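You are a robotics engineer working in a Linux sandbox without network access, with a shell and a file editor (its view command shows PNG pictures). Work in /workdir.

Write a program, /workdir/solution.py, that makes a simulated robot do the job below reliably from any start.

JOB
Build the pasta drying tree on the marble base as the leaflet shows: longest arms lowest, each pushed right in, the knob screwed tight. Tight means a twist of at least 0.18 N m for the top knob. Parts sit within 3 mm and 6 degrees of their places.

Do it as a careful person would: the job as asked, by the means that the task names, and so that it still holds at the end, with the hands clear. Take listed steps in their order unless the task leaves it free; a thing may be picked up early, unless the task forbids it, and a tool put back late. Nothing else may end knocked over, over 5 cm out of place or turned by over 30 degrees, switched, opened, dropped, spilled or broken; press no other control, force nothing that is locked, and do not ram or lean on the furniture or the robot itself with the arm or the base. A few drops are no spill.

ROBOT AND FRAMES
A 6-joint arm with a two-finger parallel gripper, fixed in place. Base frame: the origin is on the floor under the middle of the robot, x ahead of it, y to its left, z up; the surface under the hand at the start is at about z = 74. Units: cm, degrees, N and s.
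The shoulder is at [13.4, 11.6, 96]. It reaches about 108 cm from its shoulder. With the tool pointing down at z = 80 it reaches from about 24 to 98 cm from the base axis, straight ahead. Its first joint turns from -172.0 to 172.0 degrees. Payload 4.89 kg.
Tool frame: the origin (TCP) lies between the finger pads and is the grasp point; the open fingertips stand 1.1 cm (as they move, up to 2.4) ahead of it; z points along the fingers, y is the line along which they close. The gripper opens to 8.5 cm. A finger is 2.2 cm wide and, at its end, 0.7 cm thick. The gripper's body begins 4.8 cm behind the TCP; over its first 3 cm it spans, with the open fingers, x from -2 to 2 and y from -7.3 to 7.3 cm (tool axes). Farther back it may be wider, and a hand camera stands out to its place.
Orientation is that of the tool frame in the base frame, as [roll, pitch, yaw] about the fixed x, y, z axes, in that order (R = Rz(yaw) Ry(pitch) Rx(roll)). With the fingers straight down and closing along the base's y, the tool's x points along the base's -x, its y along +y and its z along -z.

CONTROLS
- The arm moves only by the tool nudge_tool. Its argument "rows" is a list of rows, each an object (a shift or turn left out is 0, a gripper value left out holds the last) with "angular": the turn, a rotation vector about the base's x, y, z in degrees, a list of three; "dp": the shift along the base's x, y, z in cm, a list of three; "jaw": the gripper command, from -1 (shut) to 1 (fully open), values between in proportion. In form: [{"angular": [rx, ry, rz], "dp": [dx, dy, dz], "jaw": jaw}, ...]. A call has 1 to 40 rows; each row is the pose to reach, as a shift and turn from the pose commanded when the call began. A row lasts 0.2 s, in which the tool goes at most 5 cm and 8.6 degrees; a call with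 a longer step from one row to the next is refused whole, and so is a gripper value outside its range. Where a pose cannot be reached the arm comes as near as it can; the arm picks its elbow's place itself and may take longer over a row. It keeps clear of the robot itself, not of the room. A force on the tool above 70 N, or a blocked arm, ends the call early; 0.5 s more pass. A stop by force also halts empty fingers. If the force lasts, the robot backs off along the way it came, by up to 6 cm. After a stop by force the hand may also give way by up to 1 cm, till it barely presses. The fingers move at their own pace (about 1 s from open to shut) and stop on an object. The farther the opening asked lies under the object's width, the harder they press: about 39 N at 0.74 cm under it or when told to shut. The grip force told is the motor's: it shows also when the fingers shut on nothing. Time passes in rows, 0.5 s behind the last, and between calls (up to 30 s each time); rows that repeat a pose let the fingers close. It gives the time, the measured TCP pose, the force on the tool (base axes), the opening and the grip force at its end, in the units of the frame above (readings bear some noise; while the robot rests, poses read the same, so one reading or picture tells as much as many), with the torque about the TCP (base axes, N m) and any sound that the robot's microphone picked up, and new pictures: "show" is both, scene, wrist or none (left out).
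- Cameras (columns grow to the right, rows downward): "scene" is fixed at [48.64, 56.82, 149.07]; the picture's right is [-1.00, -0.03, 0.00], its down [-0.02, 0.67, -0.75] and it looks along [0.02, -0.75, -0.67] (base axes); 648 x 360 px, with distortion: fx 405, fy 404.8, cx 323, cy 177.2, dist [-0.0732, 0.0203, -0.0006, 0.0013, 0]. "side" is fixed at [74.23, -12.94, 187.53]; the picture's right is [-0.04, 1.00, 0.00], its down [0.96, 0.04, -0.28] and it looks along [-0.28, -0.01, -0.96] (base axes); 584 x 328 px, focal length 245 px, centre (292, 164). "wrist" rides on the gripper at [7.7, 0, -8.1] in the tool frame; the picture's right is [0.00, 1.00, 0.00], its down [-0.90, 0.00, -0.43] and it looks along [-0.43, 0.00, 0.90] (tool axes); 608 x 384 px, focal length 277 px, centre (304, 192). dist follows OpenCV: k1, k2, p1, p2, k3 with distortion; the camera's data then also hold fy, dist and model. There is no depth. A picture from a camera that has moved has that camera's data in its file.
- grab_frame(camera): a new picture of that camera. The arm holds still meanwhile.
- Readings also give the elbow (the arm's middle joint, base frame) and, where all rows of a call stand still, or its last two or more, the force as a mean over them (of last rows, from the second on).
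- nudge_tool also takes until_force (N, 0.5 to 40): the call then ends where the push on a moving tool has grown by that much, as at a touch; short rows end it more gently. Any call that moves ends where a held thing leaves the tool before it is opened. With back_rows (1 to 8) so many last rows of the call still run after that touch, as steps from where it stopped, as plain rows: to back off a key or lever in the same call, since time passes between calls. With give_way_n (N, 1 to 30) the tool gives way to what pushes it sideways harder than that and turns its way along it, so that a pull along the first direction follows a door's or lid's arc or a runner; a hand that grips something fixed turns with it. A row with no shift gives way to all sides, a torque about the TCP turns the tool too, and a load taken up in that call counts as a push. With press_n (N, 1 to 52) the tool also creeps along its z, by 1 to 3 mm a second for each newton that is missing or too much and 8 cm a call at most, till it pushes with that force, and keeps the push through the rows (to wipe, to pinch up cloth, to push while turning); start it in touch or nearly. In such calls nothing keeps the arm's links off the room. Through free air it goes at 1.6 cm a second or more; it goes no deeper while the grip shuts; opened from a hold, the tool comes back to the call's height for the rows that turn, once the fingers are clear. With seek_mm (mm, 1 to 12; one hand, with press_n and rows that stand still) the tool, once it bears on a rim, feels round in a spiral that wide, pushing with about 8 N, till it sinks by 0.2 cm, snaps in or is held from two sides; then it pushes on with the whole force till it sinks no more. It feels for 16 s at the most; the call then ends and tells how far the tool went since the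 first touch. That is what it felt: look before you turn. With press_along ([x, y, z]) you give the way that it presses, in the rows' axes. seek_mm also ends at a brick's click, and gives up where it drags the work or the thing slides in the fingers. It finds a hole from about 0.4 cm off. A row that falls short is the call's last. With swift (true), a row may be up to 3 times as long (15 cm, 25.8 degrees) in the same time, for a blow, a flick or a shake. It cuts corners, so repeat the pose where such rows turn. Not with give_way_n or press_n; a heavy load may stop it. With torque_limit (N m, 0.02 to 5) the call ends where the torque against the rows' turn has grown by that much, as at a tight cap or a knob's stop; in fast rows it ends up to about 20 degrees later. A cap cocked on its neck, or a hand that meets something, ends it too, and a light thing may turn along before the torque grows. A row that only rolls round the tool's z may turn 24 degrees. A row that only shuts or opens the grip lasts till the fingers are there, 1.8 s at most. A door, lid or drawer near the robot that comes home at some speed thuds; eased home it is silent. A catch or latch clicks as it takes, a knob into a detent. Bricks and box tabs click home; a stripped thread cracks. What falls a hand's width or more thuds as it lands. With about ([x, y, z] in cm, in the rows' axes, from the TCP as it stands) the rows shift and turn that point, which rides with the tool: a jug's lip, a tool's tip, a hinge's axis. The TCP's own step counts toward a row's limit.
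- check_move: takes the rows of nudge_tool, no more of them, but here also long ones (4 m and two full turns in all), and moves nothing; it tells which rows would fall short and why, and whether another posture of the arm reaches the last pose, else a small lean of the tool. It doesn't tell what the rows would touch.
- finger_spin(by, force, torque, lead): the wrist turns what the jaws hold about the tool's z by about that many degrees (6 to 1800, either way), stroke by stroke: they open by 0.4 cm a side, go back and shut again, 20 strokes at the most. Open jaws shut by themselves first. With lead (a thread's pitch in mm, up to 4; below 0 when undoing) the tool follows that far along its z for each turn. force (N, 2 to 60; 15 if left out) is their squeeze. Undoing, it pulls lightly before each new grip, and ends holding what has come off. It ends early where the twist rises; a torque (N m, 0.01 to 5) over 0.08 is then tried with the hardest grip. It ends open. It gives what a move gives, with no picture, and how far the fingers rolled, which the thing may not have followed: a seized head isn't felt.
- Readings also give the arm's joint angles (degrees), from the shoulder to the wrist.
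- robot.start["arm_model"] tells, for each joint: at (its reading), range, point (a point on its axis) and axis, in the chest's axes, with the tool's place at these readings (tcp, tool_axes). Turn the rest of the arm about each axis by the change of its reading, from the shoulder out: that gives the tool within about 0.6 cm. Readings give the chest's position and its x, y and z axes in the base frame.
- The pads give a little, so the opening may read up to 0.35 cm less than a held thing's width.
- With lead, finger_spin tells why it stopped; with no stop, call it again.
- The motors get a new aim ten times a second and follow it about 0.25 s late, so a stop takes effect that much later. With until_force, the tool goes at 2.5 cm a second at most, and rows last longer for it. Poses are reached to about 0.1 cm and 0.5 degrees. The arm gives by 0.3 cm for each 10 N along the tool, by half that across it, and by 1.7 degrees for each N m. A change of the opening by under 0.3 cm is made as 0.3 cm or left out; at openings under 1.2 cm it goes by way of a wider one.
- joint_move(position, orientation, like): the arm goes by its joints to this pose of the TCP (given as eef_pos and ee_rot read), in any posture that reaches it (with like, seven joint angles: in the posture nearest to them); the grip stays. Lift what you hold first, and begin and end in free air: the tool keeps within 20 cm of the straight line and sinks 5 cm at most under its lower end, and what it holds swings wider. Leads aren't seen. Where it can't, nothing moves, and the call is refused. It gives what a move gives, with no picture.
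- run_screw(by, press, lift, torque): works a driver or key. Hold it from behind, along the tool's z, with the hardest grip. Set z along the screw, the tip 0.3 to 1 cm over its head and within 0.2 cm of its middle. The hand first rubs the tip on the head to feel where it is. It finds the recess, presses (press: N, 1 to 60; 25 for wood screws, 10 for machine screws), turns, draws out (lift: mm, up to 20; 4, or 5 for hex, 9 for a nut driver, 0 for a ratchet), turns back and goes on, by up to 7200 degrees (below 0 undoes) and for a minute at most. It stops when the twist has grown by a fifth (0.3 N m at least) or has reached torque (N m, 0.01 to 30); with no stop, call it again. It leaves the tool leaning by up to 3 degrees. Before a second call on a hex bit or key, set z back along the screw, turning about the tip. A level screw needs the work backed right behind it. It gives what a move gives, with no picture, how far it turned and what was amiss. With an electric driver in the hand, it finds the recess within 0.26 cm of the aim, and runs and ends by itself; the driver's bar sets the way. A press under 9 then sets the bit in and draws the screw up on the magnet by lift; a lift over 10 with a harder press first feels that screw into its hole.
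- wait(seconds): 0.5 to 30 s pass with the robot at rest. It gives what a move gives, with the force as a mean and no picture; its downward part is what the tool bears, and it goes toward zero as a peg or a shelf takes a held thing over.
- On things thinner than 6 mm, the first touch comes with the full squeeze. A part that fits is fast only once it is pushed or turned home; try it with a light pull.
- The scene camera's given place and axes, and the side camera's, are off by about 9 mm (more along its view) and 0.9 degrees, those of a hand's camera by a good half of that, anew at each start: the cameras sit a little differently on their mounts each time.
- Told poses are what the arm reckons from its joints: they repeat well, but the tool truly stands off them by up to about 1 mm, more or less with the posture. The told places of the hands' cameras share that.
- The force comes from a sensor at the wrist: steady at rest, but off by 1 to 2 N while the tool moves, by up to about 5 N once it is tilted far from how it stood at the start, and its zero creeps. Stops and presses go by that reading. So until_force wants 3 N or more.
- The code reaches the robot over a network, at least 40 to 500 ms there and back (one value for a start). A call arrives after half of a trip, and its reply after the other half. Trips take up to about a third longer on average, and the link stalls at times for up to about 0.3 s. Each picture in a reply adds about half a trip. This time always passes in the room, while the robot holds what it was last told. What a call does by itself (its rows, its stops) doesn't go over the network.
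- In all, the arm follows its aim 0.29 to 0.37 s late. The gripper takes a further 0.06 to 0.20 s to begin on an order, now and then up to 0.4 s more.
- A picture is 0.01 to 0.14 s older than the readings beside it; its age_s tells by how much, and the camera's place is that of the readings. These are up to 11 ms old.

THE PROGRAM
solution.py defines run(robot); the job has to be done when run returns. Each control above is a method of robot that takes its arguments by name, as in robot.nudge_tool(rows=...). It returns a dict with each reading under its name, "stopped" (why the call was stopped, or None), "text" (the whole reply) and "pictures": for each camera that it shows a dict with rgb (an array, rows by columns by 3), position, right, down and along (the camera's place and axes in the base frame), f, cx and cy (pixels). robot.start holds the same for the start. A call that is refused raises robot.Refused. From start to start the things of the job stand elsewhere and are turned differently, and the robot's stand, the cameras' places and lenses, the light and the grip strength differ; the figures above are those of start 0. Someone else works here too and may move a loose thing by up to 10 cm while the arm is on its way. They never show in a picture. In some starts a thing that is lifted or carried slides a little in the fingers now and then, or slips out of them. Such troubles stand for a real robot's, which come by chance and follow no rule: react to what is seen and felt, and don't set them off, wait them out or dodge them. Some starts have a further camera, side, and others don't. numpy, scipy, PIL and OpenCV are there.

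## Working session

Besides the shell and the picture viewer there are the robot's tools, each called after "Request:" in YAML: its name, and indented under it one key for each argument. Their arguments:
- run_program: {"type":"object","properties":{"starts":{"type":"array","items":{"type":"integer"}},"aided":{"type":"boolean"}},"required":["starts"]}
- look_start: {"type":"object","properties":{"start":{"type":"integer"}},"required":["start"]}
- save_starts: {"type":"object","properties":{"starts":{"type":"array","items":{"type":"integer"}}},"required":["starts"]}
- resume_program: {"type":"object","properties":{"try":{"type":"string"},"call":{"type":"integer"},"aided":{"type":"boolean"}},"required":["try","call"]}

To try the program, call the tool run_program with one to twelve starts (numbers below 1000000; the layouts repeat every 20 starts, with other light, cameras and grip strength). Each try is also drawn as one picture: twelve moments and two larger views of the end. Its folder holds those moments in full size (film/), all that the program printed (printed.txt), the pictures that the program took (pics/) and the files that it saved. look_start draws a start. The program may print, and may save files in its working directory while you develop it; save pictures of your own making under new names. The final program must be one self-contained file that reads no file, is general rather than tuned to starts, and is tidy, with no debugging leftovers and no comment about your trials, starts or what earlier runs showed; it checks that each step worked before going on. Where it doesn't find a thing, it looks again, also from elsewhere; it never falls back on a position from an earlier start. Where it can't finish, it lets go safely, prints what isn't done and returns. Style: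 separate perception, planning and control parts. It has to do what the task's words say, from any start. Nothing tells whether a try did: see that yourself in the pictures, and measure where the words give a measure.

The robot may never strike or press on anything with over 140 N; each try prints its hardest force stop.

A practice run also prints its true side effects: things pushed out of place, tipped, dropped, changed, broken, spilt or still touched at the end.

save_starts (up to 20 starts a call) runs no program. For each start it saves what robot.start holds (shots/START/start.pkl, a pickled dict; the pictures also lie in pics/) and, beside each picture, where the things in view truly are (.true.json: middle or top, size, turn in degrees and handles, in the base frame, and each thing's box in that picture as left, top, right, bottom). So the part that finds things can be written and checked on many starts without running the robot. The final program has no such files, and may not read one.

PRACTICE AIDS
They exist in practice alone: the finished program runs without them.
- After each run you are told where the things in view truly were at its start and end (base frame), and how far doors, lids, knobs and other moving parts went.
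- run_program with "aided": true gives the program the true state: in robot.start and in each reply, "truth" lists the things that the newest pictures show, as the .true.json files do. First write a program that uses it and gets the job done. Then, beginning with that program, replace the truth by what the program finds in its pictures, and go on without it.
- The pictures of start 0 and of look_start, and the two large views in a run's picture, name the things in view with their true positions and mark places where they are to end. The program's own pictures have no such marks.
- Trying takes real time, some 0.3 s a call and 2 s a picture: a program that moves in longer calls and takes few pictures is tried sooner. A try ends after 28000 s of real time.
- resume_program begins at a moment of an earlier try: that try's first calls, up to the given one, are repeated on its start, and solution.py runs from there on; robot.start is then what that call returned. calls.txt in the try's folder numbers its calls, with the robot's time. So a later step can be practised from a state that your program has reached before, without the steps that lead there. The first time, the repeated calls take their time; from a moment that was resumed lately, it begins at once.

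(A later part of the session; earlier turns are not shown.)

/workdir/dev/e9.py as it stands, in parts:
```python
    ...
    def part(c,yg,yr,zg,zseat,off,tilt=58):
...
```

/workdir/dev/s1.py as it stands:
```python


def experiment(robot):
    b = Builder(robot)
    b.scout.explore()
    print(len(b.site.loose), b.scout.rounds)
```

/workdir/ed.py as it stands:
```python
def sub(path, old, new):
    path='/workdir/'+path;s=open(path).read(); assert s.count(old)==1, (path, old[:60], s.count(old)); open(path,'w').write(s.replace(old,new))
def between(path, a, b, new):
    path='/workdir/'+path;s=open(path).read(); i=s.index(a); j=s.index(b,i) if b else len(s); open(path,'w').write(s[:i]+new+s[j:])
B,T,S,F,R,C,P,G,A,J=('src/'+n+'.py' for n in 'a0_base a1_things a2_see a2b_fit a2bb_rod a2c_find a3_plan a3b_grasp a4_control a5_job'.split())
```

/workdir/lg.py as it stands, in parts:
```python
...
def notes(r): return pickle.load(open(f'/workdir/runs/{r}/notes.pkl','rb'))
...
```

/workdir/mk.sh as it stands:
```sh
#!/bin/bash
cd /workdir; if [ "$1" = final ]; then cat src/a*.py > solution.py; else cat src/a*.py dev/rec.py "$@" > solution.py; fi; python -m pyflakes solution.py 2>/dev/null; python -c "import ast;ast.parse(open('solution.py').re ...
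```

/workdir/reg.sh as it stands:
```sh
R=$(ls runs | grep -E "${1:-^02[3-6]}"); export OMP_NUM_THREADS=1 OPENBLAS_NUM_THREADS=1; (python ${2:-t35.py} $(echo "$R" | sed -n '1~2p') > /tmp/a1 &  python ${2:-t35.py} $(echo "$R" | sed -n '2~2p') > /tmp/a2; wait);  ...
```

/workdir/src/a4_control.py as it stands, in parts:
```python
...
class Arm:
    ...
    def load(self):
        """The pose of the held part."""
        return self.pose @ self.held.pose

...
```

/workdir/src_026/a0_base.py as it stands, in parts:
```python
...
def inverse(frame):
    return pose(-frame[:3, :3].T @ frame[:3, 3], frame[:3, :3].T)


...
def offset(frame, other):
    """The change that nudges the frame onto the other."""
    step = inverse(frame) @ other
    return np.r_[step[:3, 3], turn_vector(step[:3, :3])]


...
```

```bash
cd /workdir && cat t13.py | head -40; cat > t49.py <<'E'
from t13 import *
GT=pickle.load(open('gt.pkl','rb'))
for r in sys.argv[1:]:
    N=notes(r);f=[x[3] for x in N if x[1] in('find_parts','find_fallen')];s=int(r.split('start')[1])%20
    for n,q in GT[s]:
        if n=='medium arm':
            print(r,q[:3,3].round(2),[min([(round(float(np.linalg.norm(p[2][:3,3]-q[:3,3])),2),p[1][:3],tuple(np.round(offset(q,p[2])[:3],2))) for p in ff]) for ff in f])
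    C=pickle.load(open(f'runs/{r}/cands.pkl','rb'))
    for n,q in GT[s]:
        if n=='medium arm' and not any(p[1]==n and np.linalg.norm(p[2][:3,3]-q[:3,3])<.6 for p in f[0]):
            for e in C:
                if np.linalg.norm(e[3][:3,3]-q[:3,3])<3 and 'arm' in e[0]: print('  ',e[0],e[1],np.round(inverse(q)@e[3],2)[:3,3],round(e[4],2),np.round(e[5],2),np.round(e[6],2))
E
python t49.py 033_start502 033_start511; cat src/a2b_fit.py
```

```text
from lg import *
import glob
def surveys(r):
    L=getlog(r);N=notes(r)
    for i,(c,n,a,res) in enumerate(N):
        if n=='>take_stock':
            found=next(x[3] for x in N[i:] if x[1]=='find_parts');s=mksite(res['site'])
            yield c,[view(r,x[1],L) for x in a[0]],s,res['area'],[Part(K[p[1]],p[2]) for p in found]
def feats(kind,P,V,screens):
    out=[]
    for v in V:
        t=np.arange(-kind.length/2+.4,kind.length/2-.3,.4);pts=place(P,t[:,None]*UP);ok=v.shows(v.project(pts))&~behind_fingers(v,pts)
        for s in screens: ok&=~s.hides(pts,v.camera[:3,3])
        if ok.sum()<12: continue
        side=unit(np.cross(P[:3,2],v.camera[:3,3]-P[:3,3]))
        px=v.project(pts[ok]+np.array([0,-.9,.9])[:,None,None]*side);rgb=v.colours(px);w=warmth(rgb)-v.hand_camera.cast
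        b=brightness(rgb)
        out.append((np.median(w[0]),np.percentile(np.abs(b[0,2:]-b[0,:-2]),75),np.mean(((b[0]>b[1:]+.03)|(w[1:]<.15)).all(0)),np.median(w[1:].max(0)-w[0])))
    return np.median(out,0) if out else np.full(4,np.nan)
if __name__=='__main__':
  rows=[]
  for r in sys.argv[1:]:
    first=None
    for c,V,s,area,found in surveys(r):
        first=first or found
        if c>430: break
        top=TopView(V,area,np.add(s.table.half[:2],4),s.screens());allowed=top.within(Solid(area,s.table.half),-1.0)
        kinds=[k for k in ARMS if k in s.to_do()][-1:]
        for kind in kinds:
          for h in (RACK_HEIGHT,.5,1.3,2.9):
            for score,part in lying_candidates(top,kind,h,allowed):
                if any(overlap(part,o) for o in found if o.kind is not kind): continue
                f=fit_resting(part,V,top.screens,(4,3,2) if h==RACK_HEIGHT else (6,4,3,2),h!=RACK_HEIGHT)
                true=any(o.kind is kind and np.linalg.norm(o.centre-f.pose[:3,3])<3 and abs(o.pose[:3,2]@f.pose[:3,2])>.99 for o in first)
                if true and h!=RACK_HEIGHT: continue
                if true or f.outer>.4: print(r[-3:],c,'T' if true else 'f',h,f3(f.pose[:3,3],1),'score %.2f'%score,f3(f.support[:2]),'|',f3(feats(kind,f.pose,V,top.screens)),flush=True)
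033_start502 [ 39.08 -47.38  76.1 ] [(0.23, 'med', (np.float64(-0.0), np.float64(0.23), np.float64(-0.0))), (0.2, 'med', (np.float64(0.01), np.float64(0.2), np.float64(-0.0))), (0.2, 'med', (np.float64(0.01), np.float64(0.2), np.float64(-0.0)))]
033_start502 [ 89.02 -11.07  76.1 ] [(0.21, 'med', (np.float64(-0.02), np.float64(-0.18), np.float64(-0.1))), (0.19, 'med', (np.float64(-0.03), np.float64(-0.16), np.float64(-0.1))), (0.19, 'med', (np.float64(-0.03), np.float64(-0.16), np.float64(-0.1)))]
033_start502 [ 86.38 -12.87  76.1 ] [(0.2, 'med', (np.float64(-0.02), np.float64(-0.17), np.float64(-0.09))), (0.18, 'med', (np.float64(-0.03), np.float64(-0.16), np.float64(-0.09))), (0.18, 'med', (np.float64(-0.03), np.float64(-0.16), np.float64(-0.09)))]
033_start502 [ 27.28 -58.22  76.1 ] [(2.99, 'sho', (np.float64(-0.01), np.float64(2.99), np.float64(0.01))), (3.03, 'sho', (np.float64(-0.0), np.float64(3.03), np.float64(0.01))), (0.93, 'med', (np.float64(-0.91), np.float64(-0.19), np.float64(-0.08)))]
   long arm False [-0.01 -0.24 -1.51] 0.64 [0.68 0.46  nan] [ 0.49  0.1   0.68 -0.07]
   long arm False [-0.01 -0.22  1.59] 0.64 [0.67 0.58  nan] [ 0.5   0.08  0.52 -0.13]
   medium arm True [-0.01 -0.24  0.04] 0.82 [0.81 0.93  nan] [ 0.51  0.08  0.46 -0.14]
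   short arm True [-0.01  2.99  0.01] 0.93 [0.81 1.    nan] [ 0.52  0.07  0.65 -0.07]
   short arm False [-0.01 -0.71 -1.52] 0.79 [0.58 0.91  nan] [0.38 0.09 0.88 0.06]
   short arm False [-0.01 -0.66  1.57] 0.73 [0.55 0.8   nan] [0.33 0.1  0.88 0.06]
033_start511 [78.78 -9.97 76.09] [(0.08, 'med', (np.float64(0.0), np.float64(-0.02), np.float64(0.07))), (0.06, 'med', (np.float64(0.01), np.float64(-0.0), np.float64(0.06))), (0.06, 'med', (np.float64(0.01), np.float64(-0.0), np.float64(0.06)))]
033_start511 [ 77.77 -13.    76.09] [(0.07, 'med', (np.float64(0.0), np.float64(-0.01), np.float64(0.07))), (0.05, 'med', (np.float64(0.01), np.float64(-0.0), np.float64(0.05))), (0.05, 'med', (np.float64(0.01), np.float64(-0.0), np.float64(0.05)))]
033_start511 [ 42.75 -49.4   76.08] [(0.05, 'med', (np.float64(-0.01), np.float64(0.01), np.float64(-0.04))), (0.06, 'med', (np.float64(-0.02), np.float64(-0.02), np.float64(-0.05))), (0.06, 'med', (np.float64(-0.02), np.float64(-0.02), np.float64(-0.05)))]
033_start511 [ 30.46 -59.64  76.09] [(3.16, 'sho', (np.float64(-0.01), np.float64(3.16), np.float64(-0.1))), (3.15, 'sho', (np.float64(-0.02), np.float64(3.15), np.float64(-0.1))), (0.3, 'med', (np.float64(0.29), np.float64(-0.06), np.float64(-0.08)))]
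   long arm False [-0.01  0.01  1.49] 0.71 [0.7  0.53  nan] [0.51 0.05 0.59 0.03]
   long arm False [-0.02 -0.02 -1.61] 0.71 [0.68 0.42  nan] [0.51 0.07 0.64 0.03]
   medium arm True [-0.01 -0.02 -0.06] 0.94 [0.82 0.9   nan] [0.51 0.05 0.53 0.07]
   short arm False [-0.   -0.48  1.51] 0.83 [0.62 0.91  nan] [0.35 0.11 0.9  0.16]
   short arm False [-0.01 -0.51 -1.63] 0.82 [0.59 0.83  nan] [0.49 0.13 0.92 0.17]


# ---- Fitting a shape to the edges in pictures ----

FLANK, RIM, HOLE = range(3)  # sorts of edges: the long sides of an arm, all other outlines, and mouths of holes


def contour(kind, eye):
    """Samples of the edges that a shape shows to an eye in its own frame.

    Rows of point, tangent, direction away from the wood, and the sort of edge."""
    spacing = max(0.1, np.linalg.norm(eye) / 90)
    (radii, levels), steps = kind.profile.T, np.diff(kind.profile, axis=0)
    normals = np.r_[[(0, -1)], unit(steps[:, ::-1] * (1, -1)), [(0, 1)]]
    found = []

    def add(points, tangents, outward, sort):
        points, tangents, outward = np.broadcast_arrays(points, tangents, outward)
        found.append(np.c_[points, tangents, outward, np.full(len(points), sort)])

    for radius, level, below, above in zip(radii, levels, normals, normals[1:]):
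        out = heading(np.linspace(0, 360, int(6.3 * radius / spacing) + 12, endpoint=False))
        points = radius * out + level * UP
        lower, upper = (dot(n[0] * out + n[1] * UP, eye - points) for n in (below, above))
        edge = lower * upper < 0
        if below[0] * above[1] > below[1] * above[0]:
            add(points[edge], np.cross(UP, out[edge]), (below + above)[0] * out[edge] + (below + above)[1] * UP, RIM)
    for (radius, level), step, normal in zip(kind.profile, steps, normals[1:]):
        cosine = (radius - normal[1] / normal[0] * (eye[2] - level)) / (np.hypot(*eye[:2]) + 1e-9)
        count = int(np.linalg.norm(step) / spacing)
        if abs(cosine) < 1 and count:
            for out in heading(azimuth(eye) + np.degrees(np.arccos(cosine)) * np.array([1, -1])):
                along = step[0] * out + step[1] * UP
                shares = (np.arange(count)[:, None] + 0.5) / count
                add(radius * out + level * UP + shares * along, along, normal[0] * out + normal[1] * UP,
                    FLANK if kind.family == "arm" else RIM)

    end = np.sign(eye[2]) * levels[-1] * UP
    out = heading(np.arange(0, 360, 15.0))
    if abs(unit(eye - end)[2]) > 0.4 and kind.family == "sleeve":
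        add(end - 0.1 * unit(end) + ROUND_BORE / 2 * out, np.cross(UP, out), -out, HOLE)
    if abs(unit(eye - end)[2]) > 0.4 and kind.family == "hub":
        for face in out[::6]:
            along = np.cross(UP, face)
            shares = np.linspace(-0.3, 0.3, int(3 / spacing))[:, None]
            add(end + SQUARE_BORE / 2 * face + shares * along, along, -face, HOLE)
    for axis in heading(np.array(kind.sockets)):
        if unit(eye - kind.radius * axis) @ axis > 0.15:
            spokes = out[:, :1] * np.cross(UP, axis) + out[:, 1:2] * UP
            depth = np.sqrt(kind.radius ** 2 - (SOCKET_WIDTH / 2 * out[:, :1]) ** 2)
            add(depth * axis + SOCKET_WIDTH / 2 * spokes, np.cross(axis, spokes), -spokes, HOLE)

    samples = np.vstack(found)
    sight = samples[:, None, :3] + np.geomspace(0.2, 8, 16)[:, None] * unit(eye - samples[:, :3])[:, None]
    inside = np.interp(sight[..., 2], levels, radii, left=0, right=0) - np.hypot(sight[..., 0], sight[..., 1])
    return samples[inside.max(1) < 0.03]


def behind_fingers(view, points):
    """Which points the fingers hide, or come close to hiding."""
    local, eye = (place(inverse(view.tool), each) for each in (points, view.camera[:3, 3]))
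    x, y, z = np.moveaxis(local[:, None] + np.linspace(0, 0.9, 90)[:, None] * (eye - local)[:, None], -1, 0)
    gap, back = view.opening / 2, fingertip(view.opening) - z
    pads = (np.abs(x) < 1.25) & (np.abs(np.abs(y) - gap - 0.6) < 0.85) & (back > -0.1) & (back < 4)
    links = (np.abs(x) < 2.0) & (np.abs(y) < 7.5) & (back > 3.7) & ((np.abs(y) > gap - 0.6) | (z < -3.9))
    return (pads | links).any(1)


def in_sight(view, points, screens):
    """Which points the picture shows. The screens are solids that may hide them."""
    seen = view.shows(view.project(points)) & ~behind_fingers(view, points)
    for screen in screens:
        seen &= ~screen.hides(points, view.camera[:3, 3])
    return seen


def find_edges(view, pixels, normals, wooden, darkening, reach):
    """Along each normal: how far off the best edge lies, and its weight from 0 to 1.

    An edge may lead from wood to something else if wooden is set, and from bright to dark where darkening is."""
    steps = np.arange(-reach - 3, reach + 3.1, 0.5)
    rgb = view.colours(pixels[:, None] + steps[:, None] * normals[:, None])
    warm, bright = warmth(rgb) - view.hand_camera.cast, brightness(rgb)
    wood = np.maximum(ramp(warm, 0.12, 0.3), ramp(rgb[..., 0], 195, 240))
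    inner, outer, steps = np.s_[:, 1:-9], np.s_[:, 9:-1], steps[5:-5]
    darker, colder = bright[inner] - bright[outer], warm[inner] - warm[outer]
    stands_out = np.max([2 * np.maximum(colder, 0) + 0.7 * darker * (1 - ramp(warm[outer], 0.3, 0.6)), 1.5 * colder,
                         0.3 * (np.abs(darker) + np.abs(colder))], 0)
    likely = np.maximum(darkening[:, None] * 1.5 * darker, wooden * stands_out * wood[inner])
    slope = np.linalg.norm(rgb[:, 6:-4] - rgb[:, 4:-6], axis=-1)
    before, here, after = slope[:, :-2], slope[:, 1:-1], slope[:, 2:]
    score = np.tanh(2 * likely[:, 1:-1]) * np.tanh(here / 20) * ((here >= before) & (here > after))
    best = np.arange(len(pixels)), np.argmax(score * np.exp(-0.5 * (steps[1:-1] / reach) ** 2), 1)
    vertex = 0.25 * (before - after)[best] / np.minimum((before - 2 * here + after)[best], -1e-6)
    return steps[1:-1][best[1]] + np.clip(vertex, -0.25, 0.25), np.maximum(score[best], 0)


@dataclass
class Fit:
    pose: np.ndarray
    support: np.ndarray  # for each sort of edge, the share that the pictures bear out; NaN if none is in view

    @property
    def outer(self):
        """The lesser support of flanks and rims."""
        return np.nan_to_num(np.fmin(self.support[FLANK], self.support[RIM]))

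    @property
    def overall(self):
        return np.nansum(self.support) / max(np.isfinite(self.support).sum(), 1)


def fit(kind, guess, views, spread, reaches=(8, 5, 3, 2, 2), held=False, screens=()):
    """Refines the pose of a shape; spread is how sure the guess is, along and about its own axes.

    A held shape's pose is in the tool frame."""
    change = np.zeros(7)  # the last entry: by how many pixels blur swells the outline
    prior = 1 / np.r_[spread, 0.3]
    for reach in reaches:
        slopes, gaps, weights, sorts = [], [], [], []
        for view in views:
            frame = (view.tool if held else np.eye(4)) @ nudged(guess, change[:6])
            samples = contour(kind, place(inverse(frame), view.camera[:3, 3]))
            points = place(frame, samples[:, :3])
            seen = in_sight(view, points, screens)
            if not seen.any():
                continue
            local, tangents, outward, sort = np.split(samples[seen], (3, 6, 9), 1)
            pixels = view.project(points[seen])
            along, away = (view.project(place(frame, local + 0.01 * d)) - pixels for d in (tangents, outward))
            normals = unit(along[:, ::-1] * (1, -1) + 1e-12)
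            normals *= np.where(dot(normals, away) < 0, -1, 1)[:, None]
            stone = kind is MARBLE
            gap, weight = find_edges(view, pixels, normals, not stone, (sort[:, 0] == HOLE) | stone, reach)
            moves = [dot(view.project(place(nudged(frame, d), local)) - pixels, normals) for d in np.eye(6) / 100]
            slopes.append(np.c_[100 * np.transpose(moves), sort != HOLE])
            gaps.append(gap - change[6] * (sort[:, 0] != HOLE))
            weights.append(weight)
            sorts.append(sort[:, 0])
        if not slopes:
            return Fit(guess, np.full(3, np.nan))
        slopes, gaps, weights, sorts = map(np.concatenate, (slopes, gaps, weights, sorts))
        step = np.zeros(7)
        for scale in (reach / 2, reach / 3, reach / 4, reach / 4):
            trust = weights / (1 + ((gaps - slopes @ step) / scale) ** 2)
            step = np.linalg.solve(slopes.T * trust @ slopes + np.diag(prior ** 2),
                                   slopes.T @ (trust * gaps) - prior ** 2 * change)
        change += step
    agree = (np.abs(gaps - slopes @ step) < 1.2) & (weights > 0.15)
    return Fit(nudged(guess, change[:6]),
               np.array([agree[sorts == sort].mean() if (sorts == sort).sum() > 4 else np.nan for sort in range(3)]))


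def fit_slid(kind, guess, views):
    """Fits a held part that may have slid or tipped in the fingers since it was at the guess."""
    spread = (0.15, 0.1, 0.04, 0.7, 1.0, 0.1) if kind in ARMS else (0.2, 0.2, 0.2, 0.3, 0.3, 6)
    up, pads = UP @ views[-1].tool[:3, :3], pose((fingertip(2 * kind.radius) - 1) * UP)
    tips = (0, 3, -3, 7, -7, 12, -12) if kind.slender else [0]
    fits = []
    for down, ahead, tip in [*product((0, 0.3, 0.6, 1.0), [0], tips), *product((0, 0.5), (0.5, -0.5), [0])]:
        slide = ahead * np.cross(up, (0, 1, 0)) - down * up
        start = shifted(pads @ pose(0, turn(0, tip, 0)) @ inverse(pads) @ guess, slide)
        found = fit(kind, start, views, spread, (5, 3, 2, 2), held=True)
        fits.append((found.overall - 0.1 * np.linalg.norm(slide) - 0.015 * abs(tip), found))
        if fits[0][0] > 0.85:
            break
    return max(fits, key=lambda each: each[0])[1]


def fit_held(kind, guess, views):
    """The pose in the tool frame of a part that was gripped at the guess; None for an arm that is far from there.

    The camera can hardly tell the height of an arm or the knob, so that is kept unless it is clearly off."""
    spread = (0.01, 0.1, 0.15, 0.7, 0.05, 0.1) if kind in ARMS else (0.2, 0.2, 0.01, 0.3, 0.3, 6)
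    kept = fit(kind, guess, views, spread, (5, 3, 2, 2), held=True)
    if kind in ARMS and kept.outer > 0.6 and abs(offset(guess, kept.pose)[2]) < 0.12:
        return kept.pose
    slid = fit_slid(kind, guess, views)
    if kind in ARMS:
        return slid.pose if slid.outer > 0.65 else kept.pose if kept.outer > 0.35 else None
    if slid.outer > 0.4 and (kind is not KNOB or abs(offset(guess, slid.pose)[2]) > 0.3):
        return slid.pose
    return kept.pose if kept.outer > 0.3 else guess


def settled(part):
    """The pose set exactly upright, or level for an arm, on what it rests on; None if it isn't close to such a one."""
    kind, axis = part.kind, part.pose[:3, 2]
    if kind in ARMS and abs(axis[2]) < 0.03:
        heights, axis = (RACK_HEIGHT, kind.radius, kind.radius + MARBLE.length), axis * (1, 1, 0)
    else:
        heights, axis = (kind.length / 2, kind.length / 2 + MARBLE.length) * int(part.stands), axis * UP
    return next((swung(part.pose, axis, TABLE + height) for height in heights
                 if abs(part.centre[2] - TABLE - height) < 0.25), None)


def fit_resting(part, views, screens, reaches, askew=False):
    """Fits a part at the height and slope given or, if that is allowed, askew. A hub's yaw need not be known."""
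    kind, guess = part.kind, part.pose
    spread = (0.5, 0.5, 0.05, 0.1, 0.1, 10) if kind not in ARMS else (0.02, 0.4, 0.5, 3, 0.1, 0.1)
    if askew:
        free = (0.5, 0.5, 0.5, 3, 3, spread[5])
        found = fit(kind, guess, views, free, reaches, screens=screens)
        guess, reaches = settled(Part(kind, found.pose)), (3, 2, 2)
        if guess is None:
            guess, spread = found.pose, free
    found = fit(kind, guess, views, spread, reaches, screens=screens)
    if kind.family == "hub" and found.outer > 0.5 and not found.support[HOLE] > 0.8:
        turned = [fit(kind, found.pose @ upright(0, yaw), views, spread, (4, 3, 2, 2), screens=screens)
                  for yaw in range(0, 90, 15)]
        found = max(turned, key=lambda each: np.nansum(each.support))
    return found


def looks_right(part, views, screens):
    """Whether an arm is pale and even all along, which tells it from the rails and ledges of a rack."""
    if part.kind not in ARMS:
        return True
    half, looks = part.kind.length / 2, []
    axis = place(part.pose, np.arange(0.4 - half, half - 0.3, 0.4)[:, None] * UP)
    for view in views:
        points = axis[in_sight(view, axis, screens)]
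        if len(points) > 8:
            across = unit(np.cross(part.pose[:3, 2], view.camera[:3, 3] - part.centre))
            rgb = view.colours(view.project(points + np.array([0, -0.9, 0.9])[:, None, None] * across))
            warm, bright = warmth(rgb) - view.hand_camera.cast, brightness(rgb)
            stands_out = ((bright[0] > bright[1:] + 0.03) | (warm[1:] < 0.15)).all(0)
            uneven = np.percentile(np.abs(bright[0, 2:] - bright[0, :-2]), 75)
            looks.append((0.72 - np.median(warm[0]), 0.13 - uneven, stands_out.mean() - 0.55))
    return bool(looks) and np.median(looks, 0).min() > 0


def fit_marble(guess, views, screens=()):
    return fit(MARBLE, guess, views, (1, 1, 0.05, 0.1, 0.1, 0.1), screens=screens)


def marble_has_stayed(site, views):
    found = fit_marble(site.marble.pose, views, site.tree()[1:])
    return found.outer > 0.4 and np.linalg.norm(offset(site.marble.pose, found.pose)[:2]) < 0.25


def fit_on_rod(site, part, views):
    """Fits a sleeve or hub that has just been built in."""
    return fit(part.kind, site.rod @ part.pose, views, (0.05, 0.05, 0.1, 0.1, 0.1, 3), screens=site.tree(part)[1:])


def fit_hub(site, hub, views, screens):
    """Fits a hub that is built in; it has some play round the rod."""
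    fits = []
    for yaw in (0, 5, -5, 10, -10):
        guess = site.rod @ hub.pose @ upright(0, yaw)
        fits.append(fit(hub.kind, guess, views, (0.1, 0.1, 0.08, 0.2, 0.2, 2), screens=site.tree(hub)[1:] + screens))
        if fits[-1].support[HOLE] > 0.6:
            return fits[-1]
    return fits[0]


def sagging(kind, seat, lack):
    """The pose of an arm that hangs in its socket and lacks this much to its seat."""
    mouth = place(seat, (kind.length / 2 - SOCKET_DEPTH) * UP)
    droop = DROOP * SOCKET_DEPTH / (SOCKET_DEPTH - np.clip(lack, 0, 1.3))
    return pose(mouth, turn(*droop * np.cross(seat[:3, 2], UP))) @ pose(-mouth) @ backed(seat, lack)


def fit_in_socket(site, part, views):
    """Fits an arm that is built in."""
    fits, screens = [], site.tree(part)[1:]
    for lack, yaw in product((0, 0.5, 1.0), (0, 2, -2, 4.5, -4.5)):
        guess = sagging(part.kind, site.rod @ upright(0, yaw) @ part.pose, lack)
        found = fit(part.kind, guess, views, (0.1, 0.2, 0.3, 1, 0.5, 0.1), (6, 4, 3, 2, 2), screens=screens)
        fits.append((found.overall - 0.1 * lack - 0.01 * abs(yaw), found))
        if fits[-1][0] > 0.85:
            break
    return max(fits, key=lambda each: each[0])[1]
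```

```bash
cd /workdir && (bash reg.sh '^033' t35.py | cut -c1-150); cat t46.py; ls runs/*/cands.pkl | wc -l
```

```text
500 19 19 | short a m1.35 s0.97 o0.86 | long sl m1.38 s0.77 o0.99 | F pale hu m1.23 s0.54 o0.96 | free -
501 19 19 | short a m1.36 s0.96 o0.88 | long sl m1.36 s0.78 o0.93 | F short a m1.17 s0.89 o0.73 | free -
502 18 18 | medium  m1.22 s0.82 o0.81 | knob m1.32 s0.93 o0.86 | F medium  m1.19 s0.86 o0.75 | free -
503 19 19 | medium  m1.29 s0.97 o0.81 | knob m1.35 s0.92 o0.89 | F short a m1.22 s0.85 o0.79 | free -
504 19 19 | short a m1.24 s0.94 o0.77 | knob m1.38 s0.98 o0.89 | F medium  m1.11 s0.83 o0.70 | free -
505 19 19 | long ar m1.22 s0.96 o0.75 | long sl m1.36 s0.80 o0.92 | F medium  m1.10 s0.83 o0.68 | free -
506 19 19 | short a m1.34 s0.97 o0.86 | long sl m1.41 s0.88 o0.94 | F medium  m1.12 s0.84 o0.70 | free -
507 19 19 | long ar m1.27 s0.97 o0.79 | long sl m1.39 s0.88 o0.95 | F medium  m1.14 s0.94 o0.67 | free -
508 19 19 | medium  m1.30 s0.96 o0.83 | knob m1.40 s0.98 o0.91 | F medium  m1.09 s0.84 o0.67 | free -
509 19 19 | short a m1.32 s0.95 o0.84 | long sl m1.38 s0.82 o0.95 | F short a m1.14 s0.94 o0.67 | free -
510 19 19 | short a m1.22 s0.96 o0.74 | long sl m1.32 s0.79 o0.91 | F medium  m1.09 s0.84 o0.67 | free -
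511 18 18 | medium  m1.29 s0.94 o0.82 | knob m1.30 s0.95 o0.82 | F short a m1.14 s0.91 o0.69 | free -
import pickle,glob,numpy as np
np.set_printoptions(precision=2,suppress=True,linewidth=150)
T=[];F=[]
for f in sorted(glob.glob('runs/*/cands.pkl')):
    s=int(f.split('start')[1][:3]);seen=[]
    for n,true,ov,P,sc,su,ft in sorted(pickle.load(open(f,'rb')),key=lambda e:-np.nansum(e[5])-e[4]):
        if 'arm' not in n: continue
        row=(s,{'l':16,'m':13,'s':10}[n[0]],ov,sc,su[0],su[1],*ft)
        if true and not any(np.linalg.norm(P[:3,3]-q)<1 for q in seen): T.append(row);seen.append(P[:3,3])
        elif not true and min(su[:2])>.4: F.append(row)
    if len(seen)<12: print('missing in',s)
T=np.array(T);F=np.array(F);print(len(T),len(F))
print('true pct',np.percentile(T[:,3:],[0,1,5,50,99,100],0))
for name,m in (('now',lambda X:X[:,4:6].min(1)+X[:,3]/2),('rim',lambda X:.3*X[:,4]+.7*X[:,5]+X[:,3]/2),('rim+len',lambda X:.4*X[:,4]+.6*X[:,5]+X[:,3]/2+.0*X[:,1]),('rimonly',lambda X:X[:,5]+X[:,3]/2)):
    t,f=m(T),m(F);gap=[t[T[:,0]==s].min()-f[F[:,0]==s].max() for s in np.unique(F[:,0])];print(name,np.sort(t)[:6],np.sort(f)[::-1][:6],np.sort(gap)[:6])
print(F[F[:,2]==0]);print(T[np.argsort(T[:,3])[:5]])
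60
```

```bash
cd /workdir && cat > t50.py <<'E'
import pickle,glob,numpy as np
np.set_printoptions(precision=2,suppress=True,linewidth=150)
T=[];F=[]
for f in sorted(glob.glob('runs/*/cands.pkl')):
    s=int(f.split('start')[1][:3]);seen=[]
    for n,true,ov,P,sc,su,ft in sorted(pickle.load(open(f,'rb')),key=lambda e:-np.nansum(e[5])-e[4]):
        if 'arm' not in n: continue
        row=(s,{'l':16,'m':13,'s':10}[n[0]],ov,sc,su[0],su[1],*ft)
        if true and not any(np.linalg.norm(P[:3,3]-q)<1 for q in seen): T.append(row);seen.append(P[:3,3])
        elif not true and min(su[:2])>.5 and not ov and min(su[:2])+sc/2>.85: F.append(row)
T=np.array(T);F=np.array(F);print(len(T),len(F))
print(T[np.argsort(T[:,8])[:12]]);print(np.percentile(T[:,6:],[0,1,5,50,95,99,100],0))
print(F[np.argsort(-F[:,8])][:40])
E
python t50.py; cat t28.py
```

```text
720 16
[[502.    13.     1.     0.82   0.81   0.93   0.51   0.08   0.46  -0.14]
 [511.    13.     1.     0.94   0.82   0.9    0.51   0.05   0.53   0.07]
 [502.    10.     1.     0.93   0.81   1.     0.52   0.07   0.65  -0.07]
 [311.    13.     1.     0.92   0.9    0.96   0.53   0.07   0.71  -0.02]
 [204.    13.     1.     0.89   0.87   0.95   0.48   0.06   0.77  -0.08]
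 [409.    13.     1.     0.96   0.8    0.99   0.59   0.06   0.78   0.19]
 [215.    10.     1.     0.95   0.78   0.96   0.52   0.08   0.79   0.09]
 [204.    10.     1.     0.96   0.82   1.     0.51   0.06   0.81  -0.09]
 [423.    10.     1.     0.97   0.93   0.94   0.48   0.06   0.83   0.13]
 [510.    13.     1.     0.96   0.82   0.94   0.54   0.07   0.84   0.08]
 [502.    13.     1.     0.96   0.91   0.94   0.5    0.06   0.84   0.01]
 [313.    10.     1.     0.97   0.93   0.91   0.51   0.06   0.85   0.13]]
[[ 0.02  0.    0.46 -0.14]
 [ 0.04  0.    0.82 -0.03]
 [ 0.13  0.01  0.92  0.05]
 [ 0.42  0.04  1.    0.22]
 [ 0.51  0.07  1.    0.44]
 [ 0.54  0.08  1.    0.54]
 [ 0.59  0.09  1.    0.59]]
[[501.    16.     0.     0.42   0.65   0.72   0.43   0.2    0.92   0.14]
 [208.    13.     0.     0.42   0.66   0.68   0.47   0.18   0.71   0.06]
 [225.    16.     0.     0.39   0.67   0.71   0.61   0.29   0.67   0.07]
 [301.    16.     0.     0.4    0.69   0.76   0.57   0.25   0.67   0.07]
 [200.    13.     0.     0.42   0.66   0.71   0.6    0.33   0.65   0.04]
 [208.    13.     0.     0.37   0.67   0.74   0.62   0.3    0.65   0.  ]
 [301.    13.     0.     0.38   0.67   0.76   0.54   0.26   0.65   0.05]
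 [329.    13.     0.     0.41   0.65   0.73   0.61   0.29   0.65   0.02]
 [207.    16.     0.     0.46   0.65   0.62   0.6    0.3    0.64  -0.02]
 [304.    16.     0.     0.46   0.63   0.64   0.57   0.26   0.64   0.01]
 [320.    13.     0.     0.41   0.67   0.72   0.6    0.33   0.61   0.16]
 [222.    16.     0.     0.38   0.66   0.75   0.56   0.34   0.59   0.11]
 [493.    10.     0.     0.67   1.     0.67    nan    nan    nan    nan]
 [493.    13.     0.     0.57   1.     0.67    nan    nan    nan    nan]
 [493.    10.     0.     0.47   1.      nan    nan    nan    nan    nan]
 [493.    13.     0.     0.35   0.9     nan    nan    nan    nan    nan]]
from t13 import *
for r in sys.argv[1:]:
    L=getlog(r);SV=list(surveys(r));c,V,s,area,old=SV[-1] if r[:3]=='025' else [x for x in SV if x[0]>451][1]
    t=time.time();top=TopView(V,area,np.add(s.table.half[:2],4),s.screens());allowed=top.within(Solid(area,s.table.half),-1.0)
    kinds=s.to_do();first=find_parts(top,kinds,allowed,s.loose);found=find_fallen(top,kinds,allowed,first)
    print('==',r,len(V),len(first),'missing',[k.name for k in missing(kinds,found)],'%.0fs'%(time.time()-t))
    seen={}
    for v in V:
        for t in L[v.call][2].get('truth',[]): seen[(t['name'],tuple(np.round(t['centre'],0)))]=t
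    for t in seen.values():
        if t['name'] not in K or t['centre'][2]>85: continue
        k=K[t['name']];d=min([np.linalg.norm(p.centre-t['centre']) for p in found+[s.in_room(b) for b in s.built] if p.kind is k] or [99])
        if d>.4: print('   true',t['name'],f3(t['centre'],1),'nearest %.1f'%d)
    for p in found[len(first):]:
        d=min([np.linalg.norm(p.centre-t['centre']) for t in seen.values() if t['name']==p.kind.name] or [99])
        print('   found',p.kind.name,f3(p.centre,1),'axis',f3(p.pose[:3,2]),'%.1f'%d,f3(fit_resting(p,V,top.screens,(2,)).support),flush=True)
    pickle.dump([(p.kind.name,p.pose) for p in found],open(f'runs/{r}/found.pkl','wb'))
```

```bash
cd /workdir && python - <<'E'
from ed import *
sub(F,"""            looks.append((0.72 - np.median(warm[0]), 0.13 - uneven, stands_out.mean() - 0.55))
""","""            looks.append((0.72 - np.median(warm[0]), 0.13 - uneven, stands_out.mean() - least))
""")
sub(F,"""    half, looks = part.kind.length / 2, []
""","""    half, looks, least = part.kind.length / 2, [], 0.55 if part.has_fallen else 0.3
""")
E
./mk.sh dev/s1.py; cat env.py | head -20; ls runs | grep -E '^025|^026'; bash reg.sh '^033_start5(02|11)' t35.py | cut -c1-100; time bash reg.sh '^025' t28.py > /tmp/o28; cat /tmp/a1 /tmp/a2
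```

```text
import glob,pickle,time,sys,os
for f in sorted(glob.glob('/workdir/src/a*.py')): exec(compile(open(f).read(),f,'exec'))
from vw import grid,crop
from tr import truth
np.set_printoptions(precision=3,suppress=True,linewidth=170)
def getlog(r): return pickle.load(open(f'/workdir/runs/{r}/log.pkl','rb'))
def views(r,mount=None):
    mount=mount or HandCamera()
    return [View(x['pictures']['wrist'],mount,x['grip_width']) for n,k,x in getlog(r)[1:] if 'wrist' in (x.get('pictures') or {})]
ST=[0,1,2,4,5,7,10,11,13,15,16,18]
def cviews(s):
    r=f'014_start{s}';m=HandCamera();V=views(r,m);f=f'/workdir/runs/{r}/mount.npy'
    if not os.path.exists(f): np.save(f,calibrate(V[:16]))
    m.error=np.load(f);m.cast=float(np.median([warmth(v.smooth[60:230:4,200:400:4]) for v in V[:8]]));return V
class Zoom:
    def __init__(s,v,c,w,h,k,gain=1):
        s.x,s.y,s.k=int(c[0]-w/2),int(c[1]-h/2),k
        im=cv2.getRectSubPix(v.rgb,(w,h),(s.x+(w-1)/2,s.y+(h-1)/2))
        if gain!=1: im=np.uint8(255*(im/255)**(1/gain))
        s.im=cv2.resize(im,None,fx=k,fy=k,interpolation=cv2.INTER_CUBIC)
025_start300
025_start301
025_start303
025_start304
025_start306
025_start308
025_start311
025_start313
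026_start320
026_start322
026_start325
026_start327
026_start329
026_start334
502 19 19 | medium  m1.22 s0.82 o0.81 | knob m1.32 s0.93 o0.86 | F medium  m1.19 s0.86 o0.75 | free 
511 19 19 | short a m1.29 s0.96 o0.81 | knob m1.30 s0.95 o0.82 | F short a m1.14 s0.91 o0.69 | free 
Still running in the background as job /tmp/bash_jobs.1000/2ba4adeb9042 (pid 21237).
```

```bash
cd /workdir && cat /tmp/a1 /tmp/a2
```

```text
== 025_start300 16 10 missing [] 135s
   found medium arm 50.9 -9.3 74.5 axis -0.28 0.96 0.00 0.1 0.93 0.99 nan
   found short arm 66.4 -5.1 74.5 axis 0.94 -0.35 -0.00 0.0 1.00 0.95 nan
   found knob 41.4 -25.3 75.6 axis 0.73 -0.63 0.27 99.0 nan 0.88 nan
== 025_start303 16 13 missing [] 216s
   found short arm 64.1 -45.1 74.5 axis -0.08 1.00 0.00 0.1 0.98 0.79 nan
   found short sleeve 66.8 -55.0 75.4 axis 0.97 0.22 -0.03 0.0 nan 0.93 0.86
   found medium arm 67.2 -41.3 74.5 axis 0.86 -0.51 0.00 0.0 0.96 0.71 nan
   found long sleeve 51.1 -56.5 81.4 axis -0.00 0.00 1.00 0.0 nan 0.92 0.99
   found knob 41.4 -82.4 75.6 axis 0.52 0.84 0.18 99.0 nan 0.89 nan
   found short sleeve 31.4 -59.0 77.2 axis 0.39 0.68 0.62 0.1 nan 0.80 0.90
== 025_start306 16 14 missing [] 247s
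   found long arm 39.5 -61.0 74.5 axis -0.56 0.83 -0.00 0.0 0.98 0.90 nan
   found long sleeve 40.3 -49.3 76.9 axis 0.75 0.58 0.31 0.1 nan 0.95 1.00
   found medium arm 70.8 -34.4 76.3 axis -0.18 0.94 0.28 0.1 0.94 0.86 nan
   found short arm 39.2 -52.7 75.4 axis 0.73 0.65 0.19 38.2 0.92 0.88 nan
   found knob 43.4 -55.1 75.7 axis -0.95 -0.25 -0.21 99.0 nan 0.93 nan
== 025_start311 16 13 missing [] 137s
   found long arm 72.7 -22.9 74.5 axis 0.87 -0.49 -0.00 0.0 0.99 0.95 nan
   found medium arm 70.2 -28.1 76.9 axis 1.00 -0.07 0.00 0.1 0.98 0.92 nan
   found short sleeve 75.8 -33.9 75.4 axis -0.47 -0.88 -0.00 0.1 nan 1.00 1.00
   found knob 70.3 -43.4 75.6 axis -0.93 0.16 0.34 99.0 nan 0.95 nan
== 025_start301 16 11 missing [] 196s
   found short arm 57.4 -39.1 74.5 axis 0.95 -0.32 -0.00 29.7 0.97 0.98 nan
   found pale hub 90.1 -16.1 76.8 axis 0.31 0.95 0.00 0.0 nan 1.00 0.95
   found short sleeve 48.6 -47.9 75.4 axis 0.95 0.31 -0.02 0.1 nan 0.97 1.00
   found medium arm 86.5 -6.4 76.1 axis 0.85 -0.46 -0.25 0.0 0.95 0.92 nan
   found short sleeve 58.8 -36.1 78.2 axis 0.00 0.00 1.00 0.1 nan 0.87 1.00
   found knob 53.1 -50.0 75.6 axis -0.94 -0.25 0.25 99.0 nan 0.94 nan
== 025_start304 16 15 missing [] 80s
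   found medium arm 66.4 -1.6 76.3 axis -0.60 0.75 0.27 0.1 0.92 0.97 nan
   found short sleeve 43.1 -30.4 78.2 axis 0.00 0.00 1.00 0.1 nan 0.91 1.00
== 025_start308 16 11 missing [] 106s
   found long arm 70.5 -17.6 74.5 axis -0.57 0.82 -0.00 0.1 1.00 0.92 nan
   found short arm 24.5 -57.8 76.5 axis 0.75 -0.58 0.31 67.9 0.96 0.93 nan
   found knob 56.1 -47.2 75.6 axis 0.56 0.79 0.26 99.0 nan 0.84 nan
== 025_start313 16 14 missing [] 179s
   found short arm 46.0 -49.7 74.5 axis -0.55 0.84 -0.00 28.6 1.00 1.00 nan
   found short sleeve 58.6 -57.9 75.3 axis -0.17 0.99 -0.01 0.1 nan 0.99 nan
   found short sleeve 46.2 -68.5 75.4 axis 1.00 -0.08 -0.02 0.1 nan 0.97 nan
   found long sleeve 50.3 -46.4 77.6 axis 0.37 -0.93 0.03 0.1 nan 0.99 1.00
   found knob 40.1 -50.4 75.6 axis 0.53 -0.80 0.28 99.0 nan 0.93 nan
```

```bash
cd /workdir && ./mk.sh && rm -rf src_033 && cp -r src src_033; df -h /workdir | tail -1; du -sh runs
```

```text
/dev/vda        252G   11G   71G  13% /
8.4G	runs
```

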